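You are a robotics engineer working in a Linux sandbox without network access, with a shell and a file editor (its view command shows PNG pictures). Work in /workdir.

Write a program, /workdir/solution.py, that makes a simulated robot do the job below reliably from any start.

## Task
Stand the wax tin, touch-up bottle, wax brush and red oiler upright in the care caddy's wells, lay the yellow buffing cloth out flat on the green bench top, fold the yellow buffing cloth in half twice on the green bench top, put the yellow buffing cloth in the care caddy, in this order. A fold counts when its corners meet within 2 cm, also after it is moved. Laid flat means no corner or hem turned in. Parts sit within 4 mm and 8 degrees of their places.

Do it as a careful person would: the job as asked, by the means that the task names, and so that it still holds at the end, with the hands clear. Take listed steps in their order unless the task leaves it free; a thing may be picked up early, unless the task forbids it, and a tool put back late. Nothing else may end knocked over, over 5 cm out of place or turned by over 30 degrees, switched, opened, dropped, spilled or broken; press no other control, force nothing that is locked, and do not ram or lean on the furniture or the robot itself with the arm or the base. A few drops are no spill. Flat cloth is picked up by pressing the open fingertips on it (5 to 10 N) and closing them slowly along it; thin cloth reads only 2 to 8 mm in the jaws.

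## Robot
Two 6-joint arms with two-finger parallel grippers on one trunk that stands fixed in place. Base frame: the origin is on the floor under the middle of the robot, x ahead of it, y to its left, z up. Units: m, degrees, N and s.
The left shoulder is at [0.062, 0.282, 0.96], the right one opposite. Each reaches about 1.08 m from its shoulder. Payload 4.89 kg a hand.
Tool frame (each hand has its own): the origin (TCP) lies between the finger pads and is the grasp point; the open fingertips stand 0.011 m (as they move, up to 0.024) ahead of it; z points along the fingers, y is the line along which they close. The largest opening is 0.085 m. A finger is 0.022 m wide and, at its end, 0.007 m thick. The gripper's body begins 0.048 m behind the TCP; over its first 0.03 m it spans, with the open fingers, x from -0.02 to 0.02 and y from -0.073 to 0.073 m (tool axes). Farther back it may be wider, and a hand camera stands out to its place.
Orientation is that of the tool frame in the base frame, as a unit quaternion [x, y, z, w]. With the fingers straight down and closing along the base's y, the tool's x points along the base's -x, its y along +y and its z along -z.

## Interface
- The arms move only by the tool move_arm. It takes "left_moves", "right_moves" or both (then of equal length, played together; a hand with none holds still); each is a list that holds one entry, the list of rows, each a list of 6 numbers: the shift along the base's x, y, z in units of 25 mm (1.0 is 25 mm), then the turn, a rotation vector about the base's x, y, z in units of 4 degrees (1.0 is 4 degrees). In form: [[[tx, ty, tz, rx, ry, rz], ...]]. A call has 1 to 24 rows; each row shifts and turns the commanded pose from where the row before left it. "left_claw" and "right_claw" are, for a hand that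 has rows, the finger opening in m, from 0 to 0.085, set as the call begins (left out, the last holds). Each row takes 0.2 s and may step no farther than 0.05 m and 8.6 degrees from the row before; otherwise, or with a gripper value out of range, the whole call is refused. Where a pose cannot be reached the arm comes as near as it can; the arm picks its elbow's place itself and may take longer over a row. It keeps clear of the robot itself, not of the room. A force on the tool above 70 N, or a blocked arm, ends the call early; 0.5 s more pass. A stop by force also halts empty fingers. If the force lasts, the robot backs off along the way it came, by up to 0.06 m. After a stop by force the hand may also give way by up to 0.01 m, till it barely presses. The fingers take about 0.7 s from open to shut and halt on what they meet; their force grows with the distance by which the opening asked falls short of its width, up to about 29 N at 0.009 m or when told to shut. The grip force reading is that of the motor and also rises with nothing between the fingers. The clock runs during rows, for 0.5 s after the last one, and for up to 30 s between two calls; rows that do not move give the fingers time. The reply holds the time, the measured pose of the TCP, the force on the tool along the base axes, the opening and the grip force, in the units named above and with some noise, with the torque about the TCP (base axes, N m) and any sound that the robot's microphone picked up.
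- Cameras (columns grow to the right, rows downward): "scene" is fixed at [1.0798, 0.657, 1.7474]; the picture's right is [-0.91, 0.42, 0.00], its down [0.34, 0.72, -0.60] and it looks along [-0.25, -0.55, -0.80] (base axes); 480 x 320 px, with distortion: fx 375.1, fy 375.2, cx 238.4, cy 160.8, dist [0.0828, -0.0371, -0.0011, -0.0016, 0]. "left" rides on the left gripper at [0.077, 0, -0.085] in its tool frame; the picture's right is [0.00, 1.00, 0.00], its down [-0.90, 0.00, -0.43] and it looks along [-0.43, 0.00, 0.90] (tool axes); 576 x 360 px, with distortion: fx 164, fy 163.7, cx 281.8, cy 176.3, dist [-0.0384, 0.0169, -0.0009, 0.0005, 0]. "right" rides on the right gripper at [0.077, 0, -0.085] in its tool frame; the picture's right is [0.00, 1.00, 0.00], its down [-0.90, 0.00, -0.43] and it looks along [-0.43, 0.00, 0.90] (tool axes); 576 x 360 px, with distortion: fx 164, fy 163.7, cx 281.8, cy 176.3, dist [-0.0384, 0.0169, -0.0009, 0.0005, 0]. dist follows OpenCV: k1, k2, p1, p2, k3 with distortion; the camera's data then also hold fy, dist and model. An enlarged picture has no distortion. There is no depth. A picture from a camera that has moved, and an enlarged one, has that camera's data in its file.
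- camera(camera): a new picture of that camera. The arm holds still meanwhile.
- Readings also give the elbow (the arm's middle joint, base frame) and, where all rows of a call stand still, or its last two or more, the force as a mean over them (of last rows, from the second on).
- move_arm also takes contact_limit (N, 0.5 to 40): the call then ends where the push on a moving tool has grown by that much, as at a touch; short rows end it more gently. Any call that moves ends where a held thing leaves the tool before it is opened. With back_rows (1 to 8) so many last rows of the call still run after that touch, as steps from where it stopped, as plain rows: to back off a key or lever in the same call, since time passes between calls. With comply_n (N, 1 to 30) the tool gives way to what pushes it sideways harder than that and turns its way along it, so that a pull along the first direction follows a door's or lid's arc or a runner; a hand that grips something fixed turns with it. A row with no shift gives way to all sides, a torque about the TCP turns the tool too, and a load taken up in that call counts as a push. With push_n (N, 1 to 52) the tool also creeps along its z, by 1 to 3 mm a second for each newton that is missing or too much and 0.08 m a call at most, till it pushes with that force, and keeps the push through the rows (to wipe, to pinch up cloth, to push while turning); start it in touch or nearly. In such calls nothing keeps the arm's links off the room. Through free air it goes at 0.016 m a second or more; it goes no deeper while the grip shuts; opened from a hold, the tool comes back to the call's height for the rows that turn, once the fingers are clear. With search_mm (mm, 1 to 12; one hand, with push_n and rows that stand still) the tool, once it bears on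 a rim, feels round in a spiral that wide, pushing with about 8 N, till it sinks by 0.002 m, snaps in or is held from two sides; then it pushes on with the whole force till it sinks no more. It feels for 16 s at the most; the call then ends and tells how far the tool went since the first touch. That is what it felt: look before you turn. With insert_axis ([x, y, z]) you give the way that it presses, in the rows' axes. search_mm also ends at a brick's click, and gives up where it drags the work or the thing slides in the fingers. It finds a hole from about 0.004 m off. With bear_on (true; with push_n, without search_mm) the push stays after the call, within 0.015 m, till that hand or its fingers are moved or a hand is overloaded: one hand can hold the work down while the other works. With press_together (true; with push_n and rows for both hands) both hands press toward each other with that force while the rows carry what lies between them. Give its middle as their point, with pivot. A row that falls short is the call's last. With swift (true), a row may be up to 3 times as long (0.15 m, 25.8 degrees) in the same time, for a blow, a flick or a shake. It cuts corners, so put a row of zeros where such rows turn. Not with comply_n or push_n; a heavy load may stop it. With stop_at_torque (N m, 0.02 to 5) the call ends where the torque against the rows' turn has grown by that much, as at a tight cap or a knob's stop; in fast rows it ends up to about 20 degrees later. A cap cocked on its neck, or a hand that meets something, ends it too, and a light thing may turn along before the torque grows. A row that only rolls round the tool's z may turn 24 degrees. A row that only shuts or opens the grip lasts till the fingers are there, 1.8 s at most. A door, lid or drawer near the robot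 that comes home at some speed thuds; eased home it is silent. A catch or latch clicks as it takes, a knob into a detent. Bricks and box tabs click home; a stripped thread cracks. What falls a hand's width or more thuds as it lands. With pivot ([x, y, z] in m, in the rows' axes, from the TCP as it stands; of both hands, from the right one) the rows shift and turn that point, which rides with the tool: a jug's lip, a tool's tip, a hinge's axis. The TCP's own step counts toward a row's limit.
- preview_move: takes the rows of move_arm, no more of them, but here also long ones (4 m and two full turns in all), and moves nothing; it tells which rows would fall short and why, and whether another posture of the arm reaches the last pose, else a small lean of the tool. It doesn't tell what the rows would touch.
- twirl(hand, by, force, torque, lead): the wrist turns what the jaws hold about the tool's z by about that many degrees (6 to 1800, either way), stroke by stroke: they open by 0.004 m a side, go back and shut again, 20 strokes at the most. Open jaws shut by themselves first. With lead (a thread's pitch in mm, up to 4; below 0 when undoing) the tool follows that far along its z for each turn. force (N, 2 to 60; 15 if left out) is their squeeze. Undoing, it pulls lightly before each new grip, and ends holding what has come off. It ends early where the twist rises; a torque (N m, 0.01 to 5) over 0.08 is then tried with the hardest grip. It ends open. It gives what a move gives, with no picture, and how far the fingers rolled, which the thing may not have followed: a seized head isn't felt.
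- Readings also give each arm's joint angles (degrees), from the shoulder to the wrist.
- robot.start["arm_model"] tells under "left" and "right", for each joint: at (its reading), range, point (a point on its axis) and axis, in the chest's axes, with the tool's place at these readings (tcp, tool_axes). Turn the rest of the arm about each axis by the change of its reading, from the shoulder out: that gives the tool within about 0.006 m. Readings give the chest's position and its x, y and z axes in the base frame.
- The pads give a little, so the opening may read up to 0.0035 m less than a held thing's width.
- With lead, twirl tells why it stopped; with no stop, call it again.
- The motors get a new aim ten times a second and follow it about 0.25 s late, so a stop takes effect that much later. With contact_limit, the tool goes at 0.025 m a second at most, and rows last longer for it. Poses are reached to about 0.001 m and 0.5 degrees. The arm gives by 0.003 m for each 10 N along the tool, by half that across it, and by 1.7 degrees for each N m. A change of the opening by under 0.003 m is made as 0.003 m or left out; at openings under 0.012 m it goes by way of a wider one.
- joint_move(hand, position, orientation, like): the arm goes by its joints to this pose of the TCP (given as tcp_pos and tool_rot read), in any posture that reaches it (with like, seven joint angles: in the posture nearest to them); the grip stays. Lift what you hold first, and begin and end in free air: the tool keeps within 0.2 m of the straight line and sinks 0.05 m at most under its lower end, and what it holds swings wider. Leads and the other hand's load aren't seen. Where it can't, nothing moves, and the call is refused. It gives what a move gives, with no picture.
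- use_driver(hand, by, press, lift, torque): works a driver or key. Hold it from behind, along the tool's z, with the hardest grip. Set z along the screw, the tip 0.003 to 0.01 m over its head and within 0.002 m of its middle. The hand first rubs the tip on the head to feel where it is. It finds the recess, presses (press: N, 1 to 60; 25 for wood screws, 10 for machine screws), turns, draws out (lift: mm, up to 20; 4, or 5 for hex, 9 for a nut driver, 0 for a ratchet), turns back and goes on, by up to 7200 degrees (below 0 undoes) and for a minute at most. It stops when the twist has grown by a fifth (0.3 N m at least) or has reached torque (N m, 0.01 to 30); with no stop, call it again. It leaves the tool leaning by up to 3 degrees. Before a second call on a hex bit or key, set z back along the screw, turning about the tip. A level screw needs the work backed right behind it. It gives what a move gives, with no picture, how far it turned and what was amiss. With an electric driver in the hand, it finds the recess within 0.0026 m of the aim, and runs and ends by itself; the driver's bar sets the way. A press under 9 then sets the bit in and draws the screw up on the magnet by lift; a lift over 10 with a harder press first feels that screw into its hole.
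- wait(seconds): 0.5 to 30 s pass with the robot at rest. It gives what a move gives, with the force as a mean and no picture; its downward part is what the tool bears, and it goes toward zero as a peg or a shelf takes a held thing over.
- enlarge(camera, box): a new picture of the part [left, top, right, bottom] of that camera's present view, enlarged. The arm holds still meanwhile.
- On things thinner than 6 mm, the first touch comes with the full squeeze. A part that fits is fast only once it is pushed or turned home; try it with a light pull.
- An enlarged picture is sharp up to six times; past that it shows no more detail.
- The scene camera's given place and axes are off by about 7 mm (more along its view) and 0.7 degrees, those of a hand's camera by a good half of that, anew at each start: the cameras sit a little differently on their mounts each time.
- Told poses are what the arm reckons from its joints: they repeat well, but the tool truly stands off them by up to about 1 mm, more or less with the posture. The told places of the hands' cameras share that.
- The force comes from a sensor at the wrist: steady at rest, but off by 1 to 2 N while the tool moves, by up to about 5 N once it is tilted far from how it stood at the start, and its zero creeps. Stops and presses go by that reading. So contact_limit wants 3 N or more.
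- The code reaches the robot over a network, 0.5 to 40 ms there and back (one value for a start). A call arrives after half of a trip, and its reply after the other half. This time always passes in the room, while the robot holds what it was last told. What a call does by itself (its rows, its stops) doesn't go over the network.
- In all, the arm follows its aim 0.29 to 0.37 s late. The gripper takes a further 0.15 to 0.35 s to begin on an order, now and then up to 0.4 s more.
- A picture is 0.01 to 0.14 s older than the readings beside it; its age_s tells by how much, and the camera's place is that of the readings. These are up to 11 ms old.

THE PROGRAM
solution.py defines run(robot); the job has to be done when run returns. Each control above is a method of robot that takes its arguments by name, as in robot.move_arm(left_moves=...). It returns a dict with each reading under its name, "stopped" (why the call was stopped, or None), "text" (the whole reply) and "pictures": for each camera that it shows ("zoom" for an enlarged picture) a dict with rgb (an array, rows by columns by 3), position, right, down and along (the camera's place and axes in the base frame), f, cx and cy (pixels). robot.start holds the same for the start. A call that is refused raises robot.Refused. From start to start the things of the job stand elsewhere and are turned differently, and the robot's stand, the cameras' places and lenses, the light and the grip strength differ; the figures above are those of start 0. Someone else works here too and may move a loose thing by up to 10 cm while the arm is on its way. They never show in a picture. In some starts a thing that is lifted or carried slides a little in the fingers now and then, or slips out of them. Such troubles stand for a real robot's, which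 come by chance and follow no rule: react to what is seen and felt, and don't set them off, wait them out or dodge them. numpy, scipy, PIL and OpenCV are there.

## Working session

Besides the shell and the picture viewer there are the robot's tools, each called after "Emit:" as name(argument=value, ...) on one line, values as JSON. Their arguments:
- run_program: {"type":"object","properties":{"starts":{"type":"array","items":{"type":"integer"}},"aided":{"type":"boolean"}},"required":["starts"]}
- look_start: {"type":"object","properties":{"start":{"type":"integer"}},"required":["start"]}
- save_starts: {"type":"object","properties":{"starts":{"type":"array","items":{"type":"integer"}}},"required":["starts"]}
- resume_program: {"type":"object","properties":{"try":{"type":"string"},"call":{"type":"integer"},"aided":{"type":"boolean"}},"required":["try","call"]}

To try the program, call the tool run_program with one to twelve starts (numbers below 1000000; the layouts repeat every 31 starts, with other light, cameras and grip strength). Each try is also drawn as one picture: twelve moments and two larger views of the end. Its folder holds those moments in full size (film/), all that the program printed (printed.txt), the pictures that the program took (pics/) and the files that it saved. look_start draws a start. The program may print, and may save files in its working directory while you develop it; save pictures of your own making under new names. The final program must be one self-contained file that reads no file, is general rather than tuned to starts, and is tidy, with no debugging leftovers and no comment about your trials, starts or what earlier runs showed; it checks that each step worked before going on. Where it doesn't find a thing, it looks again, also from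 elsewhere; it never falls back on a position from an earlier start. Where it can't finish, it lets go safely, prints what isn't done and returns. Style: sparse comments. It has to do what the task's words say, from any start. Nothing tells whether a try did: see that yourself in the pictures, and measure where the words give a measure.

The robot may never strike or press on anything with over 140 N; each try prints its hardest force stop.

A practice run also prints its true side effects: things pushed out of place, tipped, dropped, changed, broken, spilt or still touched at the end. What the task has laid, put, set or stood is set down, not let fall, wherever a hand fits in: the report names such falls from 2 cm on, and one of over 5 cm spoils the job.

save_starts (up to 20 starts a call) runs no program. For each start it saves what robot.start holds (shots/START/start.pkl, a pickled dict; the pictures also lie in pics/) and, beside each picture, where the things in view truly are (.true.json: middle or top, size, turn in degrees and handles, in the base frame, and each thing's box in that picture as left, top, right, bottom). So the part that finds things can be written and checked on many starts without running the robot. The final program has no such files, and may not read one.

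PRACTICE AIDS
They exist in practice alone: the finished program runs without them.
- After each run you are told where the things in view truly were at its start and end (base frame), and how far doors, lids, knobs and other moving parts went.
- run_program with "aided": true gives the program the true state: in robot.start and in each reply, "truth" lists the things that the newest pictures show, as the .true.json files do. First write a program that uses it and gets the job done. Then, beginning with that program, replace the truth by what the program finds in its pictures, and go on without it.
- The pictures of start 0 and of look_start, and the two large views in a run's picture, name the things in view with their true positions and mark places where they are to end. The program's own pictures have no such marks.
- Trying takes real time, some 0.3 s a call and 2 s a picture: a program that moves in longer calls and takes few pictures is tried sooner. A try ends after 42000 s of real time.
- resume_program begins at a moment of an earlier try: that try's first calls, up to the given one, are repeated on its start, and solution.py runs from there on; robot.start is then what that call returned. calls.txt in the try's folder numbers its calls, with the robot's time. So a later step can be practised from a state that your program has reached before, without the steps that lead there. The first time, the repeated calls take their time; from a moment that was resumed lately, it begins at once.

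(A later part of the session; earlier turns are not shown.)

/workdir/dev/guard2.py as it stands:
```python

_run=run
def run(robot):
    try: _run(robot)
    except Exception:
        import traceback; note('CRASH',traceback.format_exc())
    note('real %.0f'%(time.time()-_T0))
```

```bash
cd /workdir && cat src/i_fold.py src/z_run.py; cat src/g_clothsee.py
```

```text
# ---------------------------------------------------------------- folding and stowing

HALF = CLOTH / 2
SPLAY, SKEW, CARRY_LEAN = 8, 9, 42
SHELF_JAW, BITE, SIDE_INSET = .036, .026, .02
CREEP = .005  # how far the top half draws back as the folded cloth is laid in the tray


def in_order(Q):
    """Corners from the near right one on, anticlockwise."""
    return np.roll(Q, -np.argmin(Q[:, 0] + Q[:, 1]), 0)


def first_fold(rig, Q, jaw=.05):
    """Pinch both ends of the line that halves the cloth, lift it and lay it down with the halves trailing."""
    a, b, c, d = in_order(Q)
    middle, line = above(Q.mean(0), 0), (c + d - a - b) / 2
    poses = {hand: line_pose(rig, hand, middle + s * (line / 2 - .016 * unit(line)), line, jaw) for hand, s in SIDE.items()}
    note('   fold', {h: (p[0][:2].round(2).tolist(), round(attitude(h, p)[0]), round(norm(attitude(h, p)[1]))) for h, p in poses.items()})  #DEV
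    for hand, pose in poses.items():
        rig.reach(hand, shifted(pose, .09 * UP), jaw)
    if not press_and_close(rig, poses, jaw):
        raise Trouble('the fold line will not be pinched')
    edge, T = above((rig.world.front, max(caddy_left(rig.world) + .22, .08)), 0), turn(UP, 90 - azimuth(line))
    stops = [edge + (x, 0, z) for x, z in ((-.07, HALF + .025), (-.07, HALF - .05), (HALF + .03, .006))]
    paths = {hand: [(stop + T @ (p - middle), T @ R) for stop in stops] for hand, (p, R) in poses.items()}
    rig.move({hand: [shifted(poses[hand], (HALF + .025) * UP), path[0]] for hand, path in paths.items()}, .12, rest=3)
    show_cloth(rig)  #DEV
    need_hold(rig, *SIDE)
    rig.move({hand: path[1:] for hand, path in paths.items()}, .1)
    let_go(rig, *SIDE, jaw=.03)


def check_fold(Q, width):
    """Judge by the sides of a fold whose corners lie at the front how well these meet."""
    right, _, left, near = sides(in_order(Q))
    note('   gap %.0f' % (1000 * np.hypot(2 * (max(left, right) - HALF), near - width)), (sides(in_order(Q)) * 1000).round())  #DEV
    if np.hypot(2 * (max(left, right) - HALF), near - width) > .018:
        raise Trouble('the corners of the fold do not meet')


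def turn_strip(rig, Q):
    """Turn the folded strip end-on to the front edge, its closed side to the left and a little behind."""
    check_fold(Q, CLOTH)
    a, b, c, d = in_order(Q)
    start, slant = Q.mean(0), azimuth(c + d - a - b)
    goal = above((rig.world.front + HALF + .025, max(caddy_left(rig.world) + .14, .04)), 0)
    stops = [(start + (goal - start) * (min(2 * t, 1), t * t, 0), slant + t * (180 - SKEW - slant)) for t in np.linspace(0, 1, 7)]
    slide(rig, {'left': [on_cloth(middle + .12 * heading(course), course - 180, 20, .03) for middle, course in stops],
                'right': [pointing('right', middle - .12 * heading(course), course - 180) for middle, course in stops]}, .03)


def level(hand, point, lean, jaw=0., yaw=0.):
    """Fingers closing up and down, pitched to point away from the robot, with the lower one's tip at a point."""
    R = turn(UP, yaw) @ turn(heading(-90), lean) @ tool(-90 * SIDE[hand], SPLAY)
    return point + jaw / 2 * SIDE[hand] * R[:, 1] - tip(jaw) * R[:, 2], R


def make_shelf(rig, hand, y):
    """Hold the lower finger against the front edge, flush with the bench and as level as the arm allows."""
    edge = above((rig.world.front - .004, y), -.002)
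    lean = next((lean for lean in range(84, 50, -2) if reachable(hand, level(hand, edge, lean, SHELF_JAW), slack=-2)), 50)
    edge -= .012 * np.cos(np.radians(lean)) * UP
    rig.reach(hand, level(hand, edge + (-.06, .08 * SIDE[hand], .15), 30, SHELF_JAW), SHELF_JAW)
    rig.move({hand: [level(hand, edge + (-.05, .03 * SIDE[hand], .03), lean - 6, SHELF_JAW),
                     level(hand, edge + (-.012, 0, 0), lean, SHELF_JAW)]})
    rig.move({hand: [level(hand, edge, lean, SHELF_JAW)]}, touch=4)


def grip_faces(rig, hand):
    show_cloth(rig)  #DEV
    keep(rig.picture(hand, cube(rig.tips(hand) - (0, .04 * SIDE[hand], .02), .06, .1, .04)), tag='level')  #DEV
    rig.still({hand: 0}, 3)
    note('   level grip', rig.width(hand))  #DEV
    need_hold(rig, hand)


def feed(rig, spot, handle):
    """Slide the cloth onto the right hand's lower finger till a spot of it is at the tip, and grip."""
    make_shelf(rig, 'right', spot[1])
    shift = vec(rig.world.front - .005 - spot[0], 0, 0)
    slide(rig, {'left': [on_cloth(point, 0, 0, .05) for point in (handle, handle + shift)]}, .05)
    grip_faces(rig, 'right')


def second_fold(rig, Q):
    """Take the strip's near end by its faces, lay the strip out and bring that end back over it."""
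    a, b, _, d = in_order(Q)
    across, lengthwise, apart = unit(d - a), unit(b - a), HALF - 2 * SIDE_INSET
    spot = a + SIDE_INSET * across + BITE * lengthwise
    note('   skew %.1f' % (90 - azimuth(across)))  #DEV
    feed(rig, spot, (a + d) / 2 + .075 * lengthwise)
    pull = (spot - Q.mean(0)) * apart * max(across[0], 0) / (Q.mean(0) - spot)[0]
    make_shelf(rig, 'left', (spot + apart * across + pull)[1])
    rig.move({'right': [shifted(rig.pose('right'), pull)]}, .03)
    grip_faces(rig, 'left')

    def lead(right, along, stops, speed):
        yaw = azimuth(along) - azimuth(across)
        rig.move({hand: [level(hand, right + (hand == 'left') * apart * along + (x, 0, z), lean, yaw=yaw) for x, z, lean in stops]
                  for hand in SIDE}, speed, rest=1)
        show_cloth(rig)  #DEV
        need_hold(rig, *SIDE)

    right = above((rig.world.front, spot[1]), 0)
    lead(right, heading(90), ((-.01, .05, 58), (.05, .22, 30), (.05, .34, 25), (-.04, .34, 25)), .15)
    lead(right, heading(90), ((-.04, .26, 25), (.28, .1, 30), (.19, .125, 30)), .13)
    near = {hand: closer_look(rig, hand, Corner(right + (.02, apart / 2 + s * HALF / 2, 0), heading(-45 * s))).point
            for hand, s in SIDE.items()}
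    along = unit(near['left'] - near['right'])
    goal = above(near['right'] + (SIDE_INSET - CREEP) * along + (BITE - CREEP) * cross(along, UP), 0)
    lead(goal, along, ((.07, .075, 45), (0, .018, 58)), .08)
    rig.still(dict.fromkeys(SIDE, .02), 3)
    rig.move({hand: [shifted(rig.pose(hand), vec(*by)) for by in ((-.04, 0, .01), (-.04, 0, .08))] for hand in SIDE}, .1)


def turn_stack(rig, Q):
    """Turn the folded cloth till its own four corners, the near right ones, point at the front edge."""
    check_fold(Q, HALF)
    stack, middle = in_order(Q)[0], Q.mean(0)
    twist = wrap(180 + SPLAY - azimuth(stack - middle))
    goal = above((rig.world.front + norm(stack - middle) + .005, max(middle[1], caddy_left(rig.world) + .13)), 0)
    slide(rig, {'left': [on_cloth(middle, -twist, 0, .07), on_cloth(goal, 0, 0, .07)]}, .07)


def tray_path(rig, start):
    """The best way from a pose to trail the hanging cloth along a diagonal of the tray and draw back.

    The fingers stay leant to the same side throughout, so that the cloth's weight keeps its layers together.
    They come down steeply at first, which opens the side corners out before these land.
    """
    middle = in_caddy(rig.world.caddy, 0, TRAY_ROW, FLOOR_Z)
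    half = HALF / np.sqrt(2)
    hang = 2 * half - .035
    options = [(abs(wrap(yaw - 180 - radial('right', middle))) / 4 - lean, yaw, lean)
               for yaw in rig.world.caddy[2] + vec(45, 135, 225, 315) for lean in range(10, 41, 5)]
    for _, yaw, last in sorted(options):
        end = middle + (hang - half - .002) * heading(yaw) + .014 * UP
        stops = [(hang - .02, hang + .09, CARRY_LEAN), (hang - .02, hang + .02, CARRY_LEAN), (hang - .06, hang - .04, CARRY_LEAN),
                 (hang - .065, .075, CARRY_LEAN), (.06, .055, 35), (0, 0, last), (-.02, .035, last), (-.02, .1, last)]
        path = [(end - back * heading(yaw) + height * UP - tip(0) * R[:, 2], R)
                for back, height, lean in stops for R in [tool(yaw - 90, lean, yaw + 180)]]
        if (reachable('right', path[1], 12) and rig.world.clearance(arm_balls('right', path[-3], .03)) > .002
                and not rig.fault(rig.track({'right': path}, .24, {'right': start}), {'right': .03})):
            note('   tray way %.0f (%.0f) lean %d' % (wrap(yaw - rig.world.caddy[2]), yaw, last))  #DEV
            return path
    raise Trouble('the right hand cannot bring the cloth into the caddy')


def stow(rig, Q):
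    """Take the cloth's four corners by their faces and trail it into the tray."""
    stack = Q[np.argmin(Q[:, 0])]
    spot = stack + (.035, .004, 0)
    feed(rig, spot, (stack + 3 * Q.mean(0)) / 4)
    rig.park('left')
    rig.move({'right': [level('right', above((rig.world.front + x, spot[1]), z), lean) for x, z, lean in
                        ((0, .04, 80), (.03, .14, 50), (.08, .28, CARRY_LEAN))]}, .12)
    show_cloth(rig)  #DEV
    path = tray_path(rig, rig.pose('right'))
    need_hold(rig, 'right')
    rig.move({'right': path[:2]}, .15, rest=3)
    need_hold(rig, 'right')
    rig.move({'right': path[2:-2]}, .1)
    show_cloth(rig)  #DEV
    rig.still({'right': .03}, 4)
    rig.move({'right': path[-2:]}, .1, skip=['caddy'])
    view = survey(rig, in_caddy(rig.world.caddy, 0, TRAY_ROW, BENCH_Z), .16, 'right')[0]
    P = outline(view, .012)
    note('   in tray %.0f misfit %.1f' % (1000 * rig.world.tray_distance(P).max(), misfit(P, HALF, HALF)))  #DEV
    if rig.world.tray_distance(P).max() > .01 or misfit(P, HALF, HALF) > 3:
        raise Trouble('the cloth does not lie folded in the tray')


# ---------------------------------------------------------------- the job

# each step with the rectangle that the cloth has to show before it
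CLOTH_STEPS = ((first_fold, CLOTH, CLOTH), (turn_strip, HALF, CLOTH), (second_fold, HALF, CLOTH),
               (turn_stack, HALF, HALF), (stow, HALF, HALF))


def fill_wells(rig):
    find_items(rig.world, look_over(rig))
    for name in ITEMS:
        stand_in_well(rig, name)
    del rig.world.posts['cloth']


def cloth_step(rig, step, short, long):
    """Do a step if the cloth has the right shape, and again if a mishap has left it as it lay."""
    before = None
    for _ in range(3):
        P = survey(rig)[1]
        if before is not None and P[:, 0].min() < rig.world.front + .003:
            slide(rig, {'left': [on_cloth(P.mean(0) + (x, 0, 0), 0, 10, .07) for x in (.02, .08)]}, .07)
            P = survey(rig)[1]
        note('STEP', step.__name__, rig.n)  #DEV
        if misfit(P, short, long) > 1.7 or before is not None and bluntness(P - P.mean(0), before - before.mean(0)).max() > .04:
            raise Trouble('the cloth does not lie as it should')
        before = quadrangle(P)
        try:
            return step(rig, before)
        except Trouble as trouble:
            note('TROUBLE', trouble)  #DEV
            give_up_hold(rig)
    raise Trouble('the cloth cannot be folded and stowed')


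def fold_and_stow(rig):
    """Whenever the cloth comes out wrong, begin again by spreading it."""
    for attempt in range(6):
        try:
            if attempt and not within_left_reach(rig):
                fetch(rig)
            spread(rig)
            note('FLAT', rig.n)  #DEV
            for step, short, long in CLOTH_STEPS:
                if step is turn_stack:
                    look_over(rig)
                cloth_step(rig, step, short, long)
            note('STOWED', rig.n)  #DEV
            return
        except Trouble as trouble:
            note('TROUBLE', trouble)  #DEV
            last = trouble
            give_up_hold(rig)
    raise last


def within_left_reach(rig):
    with suppress(Trouble):
        P = survey(rig)[1]
        return rig.world.caddy_distance(P).min() > 0 and P[:, 1].mean() > -.08
    return False


def run(robot):
    rig = Rig(robot)
    try:
        for hand in SIDE:
            rig.calibrate(hand)
        fill_wells(rig)
        note('ITEMS DONE', rig.n, rig.now['time_s'])  #DEV
        fold_and_stow(rig)
    except Trouble as trouble:
        missing = [name for name in ITEMS if name not in rig.world.seated]
        print(f'Stopped because {trouble}. Not done:', *[f'standing the {name} in its well;' for name in missing],
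              'folding the cloth and putting it in the caddy.')
    for hand in SIDE:
        with suppress(Trouble):
            rig.park(hand)


# ---------------------------------------------------------------- seeing the cloth

CLOTH = 0.336
# runs: how far the outline goes straight on the left (1) and on the right (-1) of the way inward
Corner = namedtuple('Corner', 'point inward angle flaw runs', defaults=(90, 0, {1: 0, -1: 0}))


def yellow_contour(view):
    red, blue, _ = view.tints().transpose(2, 0, 1)
    mask = cv2.morphologyEx(((red > .22) & (blue < -.27)).astype(np.uint8), cv2.MORPH_CLOSE, np.ones((3, 3), np.uint8))
    contours = cv2.findContours(mask, cv2.RETR_EXTERNAL, cv2.CHAIN_APPROX_NONE)[0]
    contour = max(contours, key=cv2.contourArea, default=None)
    if contour is None or cv2.contourArea(contour) < 150:
        raise Trouble('the cloth is not in view')
    return contour[:, 0].astype(float)


def outline(view, height=.002):
    """The cloth's outline on the bench, anticlockwise, a point every millimetre."""
    P = view.on(yellow_contour(view), BENCH_Z + height)
    P = gaussian_filter1d(P, 1., axis=0, mode='wrap')
    if cv2.contourArea(P[:, :2].astype(np.float32), True) < 0:
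        P = P[::-1]
    P = np.vstack([P, P[:1]])
    along = np.r_[0, np.cumsum(norm(np.diff(P, axis=0)))]
    return np.stack([np.interp(np.arange(0, along[-1], .001), along, P[:, i]) for i in range(3)], -1)


def area(P):
    return cv2.contourArea(P[:, :2].astype(np.float32))


def fit_line(points):
    """Middle, direction (first point to last) and scatter."""
    middle = points.mean(0)
    _, spread, axes = np.linalg.svd(points - middle, full_matrices=False)
    return middle, axes[0] * np.sign(axes[0] @ (points[-1] - points[0])), spread[1] / np.sqrt(len(points))


def meet(p, d, q, e):
    return p + d * cross(q - p, e)[2] / (cross(d, e)[2] + 1e-9)


def corners_of(view, P):
    """Pointed places of an outline, those most like a flat corner of the cloth first."""
    ahead, behind = np.roll(P, -16, 0) - P, np.roll(P, 16, 0) - P
    bend = np.where(np.cross(ahead, behind)[:, 2] > 0, angle(ahead, behind), 180)
    tints = view.tints()
    found = []
    for i in np.flatnonzero((bend == minimum_filter1d(bend, 25, mode='wrap')) & (bend < 145)):
        (p, d, rough_a), (q, e, rough_b) = [fit_line(P[(i + s * np.arange(5, 30)) % len(P)]) for s in (1, -1)]
        opening, inward = angle(d, e), unit(unit(p - P[i]) + unit(q - P[i]))
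        near = P[(i + np.arange(-8, 9)) % len(P)]
        point = near[np.argmin(near @ inward)]
        around = point + .01 * heading(azimuth(-inward) + span(90, 30))
        if (sample(tints, view.px(around))[:, 1] > -.2).mean() < .8:
            continue
        inside = point + np.vstack([r * heading(azimuth(inward) + span(30, 10)) for r in (.012, .02, .028, .036)])
        blunt = min(norm(near - meet(p, d, q, e)).min(), .02)
        flaw = (max(blunt - .0015, 0) / .002 + max(rough_a + rough_b - .0005, 0) / .001 + max(opening - 97, 0) / 12
                + max(78 - opening, 0) / 20 + sample(tints, view.px(inside))[:, 2].std() / .12)
        runs = {side: next((k for k in range(15, 100) if abs(cross(way, P[(i - side * k) % len(P)] - middle)[2]) > .007), 100) / 1000
                for side, middle, way in ((-1, p, d), (1, q, e))}
        found.append(Corner(point, inward, opening, flaw, runs))
    return sorted(found, key=lambda c: c.flaw)


def quadrangle(P):
    """The four corners, anticlockwise, of the straight sides that fit an outline best."""
    a = np.argmax(norm(P - P.mean(0)))
    P = np.roll(P, -a, 0)
    c = np.argmax(norm(P - P[0]))
    offset = np.cross(P[c] - P[0], P - P[0])[:, 2]
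    ends = [0, np.argmin(offset), c, np.argmax(offset), len(P)]
    if min(np.diff(ends)) < 40:
        return None
    lines = [fit_line(P[i + (j - i) // 8:j - (j - i) // 8])[:2] for i, j in zip(ends, ends[1:])]
    return np.array([meet(*lines[i - 1], *lines[i]) for i in range(4)])


def sides(Q):
    return norm(np.roll(Q, -1, 0) - Q)


def bluntness(P, Q):
    """How far the outline stays from each corner of its quadrangle."""
    return norm(P - Q[:, None]).min(1)


def misfit(P, short, long):
    """How far an outline is from a rectangle; up to 1 it is one. Folds make rounder corners than hems."""
    Q = quadrangle(P)
    if Q is None:
        return 99.
    errors = min((np.roll(sides(Q), k) - (short, long, short, long) for k in (0, 1)), key=norm)
    skew = abs(norm(Q[0] - Q[2]) - norm(Q[1] - Q[3]))
    note('   shape', (sides(Q) * 1000).round(), 'blunt %.0f skew %.0f area %.3f' % (bluntness(P, Q).max() * 1000, skew * 1000, area(P) / CLOTH ** 2))  #DEV
    return max(bluntness(P, Q).max() / (.008 if short == CLOTH else .014), abs(errors).max() / .009, skew / .03,
               abs(area(P) - area(Q)) / .002)
```

```bash
cd /workdir; ls; ls dev; cat dev/cl.sh; bash dev/cl.sh 042 181 189 179 | sed -E 's/\[[0-9 ]+\] //g; s/ s[0-9]+ a[0-9.]+//g' | cut -c1-260
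```

```text
dev
pics
runs
shots
solution.py
src
start0
aided_items.py
air0.py
att.py
build.sh
cl.sh
cloth0.py
creep.py
data.py
devlib.py
e1.py
e2.py
e3.py
e34.py
e35.py
e36.py
e37.py
e38.py
e4.py
e5.py
e6.py
e7.py
ed.py
final.sh
guard.py
guard2.py
h_cloth_v1.py
h_cloth_v2.py
h_cloth_v3.py
h_cloth_v4.py
i_fold_v1.py
i_fold_v2.py
i_fold_v3.py
i_fold_v4.py
i_fold_v5.py
i_fold_v6.py
lg.sh
lib0.py
lib0r.py
lib1.py
m.png
mk1.py
mk2.py
mk3.py
mk4.py
mk5.py
mock.py
mont.py
olditems.py
overview.py
pick.py
r0.png
r16.png
r2.png
r3.png
rough.py
scenes0.png
scenes1.png
sm.sh
sm3.sh
src_030
src_032
src_033
src_042
stubs.py
t1.py
t10.py
t11.py
t12.py
t13.py
t14.py
t15.py
t16.py
t17.py
t18.py
t19.py
t2.py
t20.py
t21.py
t22.py
t23.py
t24.py
t25.py
t26.py
t3.py
t30.py
t31.py
t32.py
t33.py
t34.py
t35.py
t36.py
t37.py
t38.py
t39.py
t4.py
t40.py
t5.py
t6.py
t7.py
t8.py
t9.py
util.py
x1.py
x10.py
x11.py
x12.py
x13.py
x14.py
x15.py
x16.py
x17.py
x2.py
x3.py
x4.py
x5.py
x6.py
x7.py
x8.py
x8lib.py
x9.py
#!/bin/bash
# cl.sh RUN [starts]: compact cloth log
cd /workdir; r=$1; shift
for d in $(if [ $# -gt 0 ]; then for s in $@; do echo runs/${r}_start$s; done; else ls -d runs/${r}_*; fi); do echo -n "== ${d##*t}"; sed -n '/ITEMS DONE/,$p' $d/log.txt | python3 -c "
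import sys,re,itertools,math
last=gap='';C=None
def spread(step):
    d=lambda i,j:math.dist(C[i],C[j])
    if step in('turn_strip','second_fold'): return '%d,%d'%tuple(sorted(min(([d(0,1),d(2,3)],[d(0,3),d(1,2)]),key=sum)))
    return '%d'%max(d(i,j) for i,j in itertools.combinations(range(4),2)) if step!='first_fold' else ''
for l in sys.stdin:
    l=l.strip(); w=l.split()
    if not w: continue
    if w[0]=='cloth': last=re.search(r'\]\] ([\d.]+)',l).group(1); C=eval(l[6:l.index(']]')+2])
    elif w[0]=='ROUND': print('\n R%s@%s o%s'%(w[1],w[3],last),end=' ')
    elif w[0]=='FLAT': print('\n FLAT o'+last,end=' ')
    elif w[0]=='STEP': print('>'+w[1][:7]+'@'+w[2],C and spread(w[1]),end=' ')
    elif w[0]=='STOWED': print('STOWED',C and spread(''),end=' ')
    elif w[0]=='shape': print(re.sub(r'[.\s]+(?=[\s\]])','',l[6:]).replace('. ',' ').replace('blunt ','b').replace('skew ','s').replace('area 0','a').replace('area ','a'),end=' ') if float(w[-1])>.85 or ${SHAPES:-0} else 0
    elif w[0]=='hangs': print('H'+w[1][2:],end=' ')
    elif w[0]=='taut': print('T'+w[1][2:],end=' ')
    elif w[0]=='lay': print(w[1],end=' ')
    elif w[0]=='brush': print('B',end=' ')
    elif w[0]=='pinch': print('/'.join(w[i][0]+'%.0f'%(1000*float(w[i+1])) for i in range(1,len(w),4)),end=' ')
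    elif w[0]=='on': print('ob'+w[2][1:],end=' ')
    elif w[0]=='redraw': print('RD',end=' ')
    elif w[0]=='gap': print('gap'+w[1],end=' ')
    elif w[0]=='pairs': m=re.search(r'pairs \[(\(.*?\))',l); print(m.group(1).replace(' ','') if m else '',end=' ')
    elif w[0]=='TROUBLE' or 'Trouble:' in l or 'Error' in l: print('!'+re.sub('stopped in |the ','',l[8:])[:52],end=' ')
    elif w[0]=='level': print('g%.1f'%(1000*float(w[2])),end=' ')
    elif w[0] in('real','in'): print(l,end=' ')
print()"; done
== 181
 R0@225 o0.16 l13 H221 r2 !cloth is not in right hand 
 R1@261 o0.18 l4 H351 r2 H385 l2 T420 l4 T272 away 
 R2@338 o0.92 b13 (2.2,329,0.65) l4 r3 T277 toward ob.76 b6 B B B B 
 R3@402 o1.0 b7 
 FLAT o1.0 >first_f@404  b8 l4/r6 >turn_st@422 11,30 gap9 >second_@436 11,29 g2.3 g2.3 >turn_st@476 23 gap10 >stow@484 23 g4.3 in tray -16 misfit 0.7 STOWED 23 real 1394 
== 189
 R0@137 o0.16 l5 H265 r4 H280 l2 H392 r2 H380 l3 T337 l7 !arms would meet at [0.71 0.15 0.85] 
 R1@248 o0.39 l6 H362 r6 H344 l3 H346 r3 H367 l3 T319 l4 T200 away 
 R2@363 o0.56 l3 H404 r6 H360 l0 l0 !lost on trial lift l5 H377 r2 H399 l3 T403 l3 T261 away 
 R3@497 o0.84 (7.4,324,0.68) l3 r3 T265 toward ob.74 b7 B B B B 
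 R4@561 o1.0 b5 
 FLAT o1.0 >first_f@563  b5 l2/r3 >turn_st@581 7,9 gap4 >second_@595 7,9 g2.9 g2.3 >turn_st@635 23 gap13 >stow@643 24 g4.3 in tray -9 misfit 0.9 STOWED 21 real 2254 
== 179
 R0@173 o0.15 l5 H228 r4 H310 l6 H369 r3 H339 l3 T382 l11 T207 away 
 R1@288 o0.67 (4.4,291,0.69) l6 r6 T224 toward ob.68 b8 B 
 R2@340 o0.96 b8 (12.1,324,0.95) l2 r2 T276 away b7 
 R3@368 o0.96 b7 (0.7,334,0.62) l4 r6 T275 toward ob.74 b5 B B B B 
 R4@429 o1.0 b3 
 FLAT o1.0 >first_f@431  b4 l3/r3 >turn_st@449 5,11 gap3 >second_@463 7,12 g2.7 g2.3 >turn_st@503 12 gap17 >stow@511 12 g4.0 in tray -12 misfit 2.3 STOWED 20 real 1751 
```

```bash
cd /workdir && bash dev/cl.sh 042 174 182 192 194 178 187 | sed -E 's/\[[0-9 ]+\] //g; s/ s[0-9]+ a[0-9.]+//g' | cut -c1-240
```

```text
== 174
 R0@143 o0.17 l6 H233 r4 H279 l5 H258 r2 H355 l2 T409 l1 l3 T235 away 
 R1@267 o0.64 (8.7,237,0.68) l4 r2 T176 !hands hold cloth too close together 
 R2@293 o0.17 l2 H355 r5 H386 l6 T318 l7 T201 away 
 R3@368 o0.35 l5 H247 r4 H388 l3 T366 l4 T337 away 
 R4@443 o0.36 l5 H415 r6 H355 l4 H375 r8 H367 l6 T396 l4 T304 away 
 R5@559 o0.36 l5 H365 r8 H346 l2 H405 r3 H348 l7 T329 l1 l7 !arms would meet at [0.7 0.1 0.9] 
 R6@678 o0.24 l8 H263 r2 H367 l6 T388 l3 !arms would meet at [0.7  0.06 0.9 ] 
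 R7@748 o0.33 l6 H322 r4 H409 l4 T408 l7 T233 away 
 R8@824 o0.74 (4.6,281,0.65) l2 !corner is not where it was 
 R9@841 o0.71 (8.9,248,0.63) l3 r2 T225 toward ob.59 
 R10@883 o0.84  l3 H402 r3 H371 l11 T377 l3 T259 away 
 R11@959 o0.84 (6.1,308,0.66) l4 r4 T236 toward ob.65 
 R12@1001 o0.94 b7 (4.2,328,0.64) !ow['time_s']>CAP: raise RuntimeError('cap') !rror: cap real 4652 
== 182
 R0@127 o0.18 l4 H358 r3 H348 l3 H371 r6 H334 l5 T334 l3 T260 away 
 R1@241 o0.89 b10 (3.4,329,0.66) l2 r3 T279 toward ob.74 b5 B B B B 
 R2@305 o1.0 b5 
 FLAT o1.0 >first_f@307  b5 l4/r2 >turn_st@325 5,5 gap6 >second_@339 4,5 g2.3 g2.3 >turn_st@379 6 gap13 >stow@387 6 g3.9 in tray -15 misfit 4.0 !cloth does not lie folded in tray >stow@417 8 !cloth does not lie as it should r6 
 R0@443 o0.19 l4 H159 r4 H194 l5 H302 r3 H309 l0 l7 T209 away 
 R1@548 o0.28 l2 H397 r5 H329 l2 H368 r5 H345 l3 T349 l3 !arms would meet at [0.69 0.07 0.85] 
 R2@659 o0.28 l2 H390 r7 H344 l4 H345 r4 H331 l2 T367 l0 l0 !lost on trial lift l0 !corner will not be pinched 
 R3@787 o0.37 l5 H376 r5 H343 l6 H384 r3 H389 l3 T375 l2 T419 away 
 R4@903 o0.52 l3 H420 r4 H386 l6 T357 l3 T201 away 
 R5@979 o0.7 (4.3,330,0.71) l6 r2 T273 toward ob.72 !ow['time_s']>CAP: raise RuntimeError('cap') !rror: cap real 4175 
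== 192
 R0@127 o0.18 l4 H303 r4 H272 l4 H341 r0 r4 H350 l3 T302 l5 T221 away 
 R1@251 o0.62 (11.5,336,0.78) l4 r2 T292 toward !arms would meet at [0.59 0.07 1.05] 
 R2@289 o0.17 l6 H225 r3 H372 l2 T420 l2 !arms would meet at [0.71 0.12 0.88] 
 R3@360 o0.31 l8 H210 r3 H352 l4 H387 r2 H349 l0 !lost on trial lift l7 T348 l4 !arms would meet at [0.66 0.16 0.87] 
 R4@481 o0.29 l3 H381 r4 H376 l2 T383 l2 T166 !hands hold cloth too close together 
 R5@555 o0.14 l8 H215 r2 H343 l7 H363 r3 H331 l4 T324 l2 T175 !hands hold cloth too close together 
 R6@668 o0.18 l7 H214 r3 H371 l2 T368 l2 T193 away 
 R7@743 o0.45 l8 H395 r3 H345 l2 H347 r5 H367 l4 T414 l4 T252 away 
 R8@858 o0.47 l3 H394 r2 H367 l3 T386 l3 T262 away 
 R9@933 o0.83 (15.9,318,0.68) l3 r2 T273 toward ob.71 b16 B B B B 
 R10@1000 o1.0 b14 (2.5,331,0.63) l3 r2 !ow['time_s']>CAP: raise RuntimeError('cap') !rror: cap real 4566 
== 194
 R0@137 o0.2 l8 H266 r4 H352 l3 H363 r3 H368 l3 T351 l8 !arms would meet at [0.73 0.08 0.9 ] 
 R1@249 o0.41 l4 H314 r7 H358 l2 H374 r3 H320 l0 !lost on trial lift l2 T298 l5 T259 away 
 R2@373 o0.77 (12.0,318,0.73) l3 r2 T268 toward ob.62 b4 B B B B 
 R3@437 o1.0 b4 
 FLAT o1.0 >first_f@439  b4 l3/r3 >turn_st@457 2,7 gap6 >second_@471 2,7 g2.4 g2.4 !corner is not where it was >second_@505 31,52 !cloth does not lie as it should 
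 R0@512 o0.19 l10 H289 r2 H368 l3 T390 l4 T200 away 
 R1@587 o0.39 l4 H283 r8 H304 l4 H330 r4 H307 l3 T362 l3 T217 away 
 R2@702 o0.51 l6 !lost on trial lift l3 H335 r2 H381 l0 !lost on trial lift l4 T362 l4 T197 away 
 R3@795 o0.37 l2 H397 r4 H362 l2 H328 r3 H364 l3 T361 l4 T194 away 
 R4@910 o0.79 (2.7,305,0.66) l6 r3 T278 toward ob.76 b6 B B B B 
 R5@977 o1.0 b6 
 FLAT o1.0 >first_f@979  b7 l3/r2 >turn_st@997 5,7 gap6 !ow['time_s']>CAP: raise RuntimeError('cap') !rror: cap real 4162 
== 178
 R0@187 o0.18 l5 H254 r2 H331 l2 H418 r4 H358 l2 T324 l6 T252 away 
 R1@303 o0.72 (5.1,334,0.71) l2 r2 T266 toward ob.70 b15 B B B B 
 R2@367 o1.0 b15 (1.3,333,0.62) l2 r3 T274 away b34 B B B B 
 R3@417 o1.0 b5 
 FLAT o1.0 >first_f@419  b5 l3/r3 >turn_st@437 22,40 gap28 !corners of fold do not meet >turn_st@442 22,40 gap29 !corners of fold do not meet >turn_st@447 22,40 gap28 !corners of fold do not meet !cloth cannot be folded and stowed 
 R0@456 o0.53 l6 H315 r3 H315 l3 H251 r4 H380 l5 T333 !left hand cannot get at corner at [ 0.75 -0.01  0.74 
 R1@558 o0.41 l3 H355 r4 H407 l3 T379 l2 T319 away 
 R2@633 o0.58 l3 H390 r2 H415 l7 T396 l8 T272 away 
 R3@710 o0.88 b11 (2.6,331,0.64) l6 r2 T271 toward ob.72 b4 B B B B 
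 R4@774 o1.0 b4 
 FLAT o1.0 >first_f@776  b4 l3/r4 >turn_st@794 3,11 gap6 >second_@808 3,11 g2.4 g2.7 >turn_st@848 7 gap11 >stow@856 8 g3.9 in tray -8 misfit 0.8 STOWED 13 real 3193 
== 187
 R0@159 o0.16 l4 H248 r4 H344 l2 H311 r3 H324 l3 T362 l2 T186 !hands hold cloth too close together 
 R1@272 o0.19 l3 H250 r4 H371 l2 T282 away 
 R2@330 o0.43 l2 H372 r6 H292 l2 H365 r3 H394 l4 T356 l3 T292 away 
 R3@445 o0.65 (10.3,317,0.79) l6 r3 T256 toward ob.65 
 R4@490 o0.93 b27 (1.4,314,0.63) l2 r6 !lost on trial lift r2 T254 away b10 B B B B 
 R5@546 o1.0 b4 
 FLAT o1.0 >first_f@548  b4 l3/r3 >turn_st@566 10,37 gap17 >second_@580 12,38 g2.3 g2.9 >turn_st@620 44 !cloth does not lie as it should 
 R0@627 o0.27 l3 H177 r3 H276 l4 H318 r2 H348 l8 T351 l6 T198 away 
 R1@742 o0.34 l3 H385 r3 H410 l4 T376 l2 T249 away 
 R2@817 o0.64 (12.6,267,0.71) l6 r2 T219 toward ob.72 b7 B B B B 
 R3@878 o0.99 b6 
 FLAT o0.99 >first_f@880  b6 l4/r2 >turn_st@898 4,11 gap8 >second_@912 5,10 g2.3 g2.3 >turn_st@952 6 gap8 >stow@960 5 g3.9 in tray -8 misfit 0.8 STOWED 13 real 3686 
```

```bash
cd /workdir && cat dev/devlib.py; cat dev/t40.py; ls runs/042_start181 | head -80; cat dev/final.sh dev/build.sh
```

```text
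import time
_T0=time.time(); CAP=1700
def note(*a):
    with open('log.txt','a') as f: f.write(' '.join(map(str,a))+'\n')
Rig.n=0; Rig.truth=None
def trace(rig,control,r):
    rig.n+=1; _RIG[0]=rig
    if rig.now['time_s']>CAP: raise RuntimeError('cap')
    if r.get('truth'): rig.truth=r['truth']
    extra=[l for l in r['text'].split('\n') if not l.startswith(('time_s','left_','right_','chest','left joints','right joints','taken','stops so far')) and 'times; it has' not in l and 'as much as was asked' not in l]
    if extra: note('   !',rig.n,control,' | '.join(extra)[:260])
def true(rig,name,key='centre'):
    return next((t for t in rig.truth or [] if name in t['name'] and key in t),None)
_K=[0]
def keep(view,marks=(),line=None,tag=''):
    im=view.rgb[...,::-1].copy()
    if line is not None: cv2.polylines(im,[view.px(line).round().astype(np.int32)],True,(255,0,255),1)
    for c in marks:
        a,b=view.px(np.array([c.point,c.point+.02*c.inward])).round().astype(int); cv2.line(im,tuple(a),tuple(b),(255,0,0),1,cv2.LINE_AA); cv2.putText(im,'%.1f'%c.flaw,tuple(a+(4,-4)),0,.5,(255,255,255),1,cv2.LINE_AA)
    _K[0]+=1; cv2.imwrite('v%02d_%s.jpg'%(_K[0],tag),im)
def show_cloth(rig,view=None,P=None):
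    if view is not None: keep(view,corners_of(view,P)[:5],None,'survey')
    elif rig.truth: rig.picture('scene')
    t=true(rig,'cloth')
    if t: note('   cloth',[[round(1000*x) for x in (c[0],c[1],c[2]-.74)] for c in t['own_corners']],t['lies_open'],'top',round(1000*(t['top_z']-.74)),'t=%.0f/%.0f'%(rig.now['time_s'],time.time()-_T0))
def show_corner(rig,hand,view,c):
    keep(view,[c],None,hand); t=true(rig,'cloth'); s=''
    if t:
        C=np.array(t['own_corners']); k=np.argmin(norm(C-c.point)); s='true %d off %s'%(k,((C[k]-c.point)*1000).round())
    note('   corner',hand,c.point[:2].round(3),'az %.0f angle %.0f flaw %.1f'%(azimuth(c.inward),c.angle,c.flaw),s)
def true_world(rig):
    rig.picture('scene'); W=rig.world; b=true(rig,'bench','top')['top']; c=true(rig,'caddy')
    W.front,W.back,W.right,W.left=b[0]-.325,b[0]+.325,b[1]-.52,b[1]+.52; W.caddy=vec(*c['centre'][:2],c['yaw'])
    for n,r,h,u in (('tin',.028,.041,-.0747),('bottle',.018,.086,-.0075),('brush',.013,.083,.0451),('oiler',.011,.084,.0911)):
        W.posts[n]=[(*in_caddy(W.caddy,u,WELL_ROW,0)[:2],r,FLOOR_Z+h)]
import pickle
_V=[]
def save(kind,rig,view,**k):
    _V.append(0); pickle.dump(dict(kind=kind,view=dict(view.__dict__),truth=rig.truth,poses={h:(*rig.pose(h),rig.width(h)) for h in SIDE},**k),open('d%02d.pkl'%len(_V),'wb'))
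_RIG=[None]
def off_truth(rig,name,foot,axis=UP):
    t=true(_RIG[0],name) if _RIG[0] else None
    return '' if not t else 'true %s tilt %d/%.0f'%(((vec(*t['centre'])-foot-axis*ITEMS[name].height/2)*1000).round().astype(int).tolist(),t['tilt'],angle(axis,UP))
import sys,glob,json; sys.path.insert(0,'/workdir')
from solution import *
out=[]
for s in sys.argv[1:]:
    r='runs/'+s.replace('_','_start'); f=sorted(glob.glob(r+'/pics/*_zoom.png'),key=lambda f:int(f.split('/')[-1].split('_')[0]))[-1]
    d=json.load(open(f[:-4]+'.json')); d['rgb']=cv2.imread(f)[...,::-1]; v=View(d)
    l=[l for l in open(r+'/log.txt') if l.startswith('   cloth')][-1].strip(); C=np.array(eval(l[6:l.index(']]')+2]))/1000+(0,0,.74)
    hsv=cv2.cvtColor(v.rgb,cv2.COLOR_RGB2HSV); m=(hsv[...,1]>150)&(hsv[...,0]>15)&(hsv[...,0]<35); M=v.on(np.argwhere(m)[:,::-1].astype(float),.752).mean(0)
    a=azimuth(C.mean(0)-M)+45; g=grid(span(.105,.0006),span(.105,.0006)); P=M+g[...,:1]*heading(a)+g[...,1:]*heading(a+90)
    uv=v.px(P).astype(np.float32); im=cv2.remap(v.rgb,uv[...,0],uv[...,1],cv2.INTER_CUBIC)[...,::-1]; im=cv2.convertScaleAbs(im,alpha=1.9,beta=-70); cv2.putText(im,s+' '+f.split('/')[-1][:3],(5,15),0,.5,(255,255,255),1); out.append(im)
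cv2.imwrite('dev/m.png',np.vstack([np.hstack(out[i:i+3]) for i in range(0,len(out),3)]))
calls.txt
d01.pkl
d02.pkl
d03.pkl
d04.pkl
d05.pkl
d06.pkl
d07.pkl
d08.pkl
d09.pkl
d10.pkl
d11.pkl
d12.pkl
d13.pkl
d14.pkl
d15.pkl
d16.pkl
d17.pkl
d18.pkl
d19.pkl
d20.pkl
d21.pkl
d22.pkl
d23.pkl
d24.pkl
d25.pkl
d26.pkl
d27.pkl
d28.pkl
d29.pkl
d30.pkl
d31.pkl
d32.pkl
d33.pkl
d34.pkl
d35.pkl
d36.pkl
d37.pkl
d38.pkl
d39.pkl
d40.pkl
d41.pkl
d42.pkl
d43.pkl
d44.pkl
d45.pkl
d46.pkl
d47.pkl
d48.pkl
d49.pkl
d50.pkl
d51.pkl
d52.pkl
d53.pkl
d54.pkl
d55.pkl
d56.pkl
d57.pkl
d58.pkl
d59.pkl
d60.pkl
d61.pkl
d62.pkl
d63.pkl
d64.pkl
d65.pkl
d66.pkl
d67.pkl
d68.pkl
d69.pkl
d70.pkl
d71.pkl
d72.pkl
d73.pkl
d74.pkl
d75.pkl
d76.pkl
d77.pkl
d78.pkl
d79.pkl
#!/bin/bash
# final build: strips the #DEV lines
cd /workdir
cat src/[a-z]_*.py | grep -v '#DEV$' > solution.py && python3 -c "import solution" && wc solution.py
#!/bin/bash
# build.sh MAIN : dev build of solution.py
cd /workdir
cat src/[a-y]_*.py dev/devlib.py $@ dev/guard2.py > solution.py && python3 -c "import solution"
```

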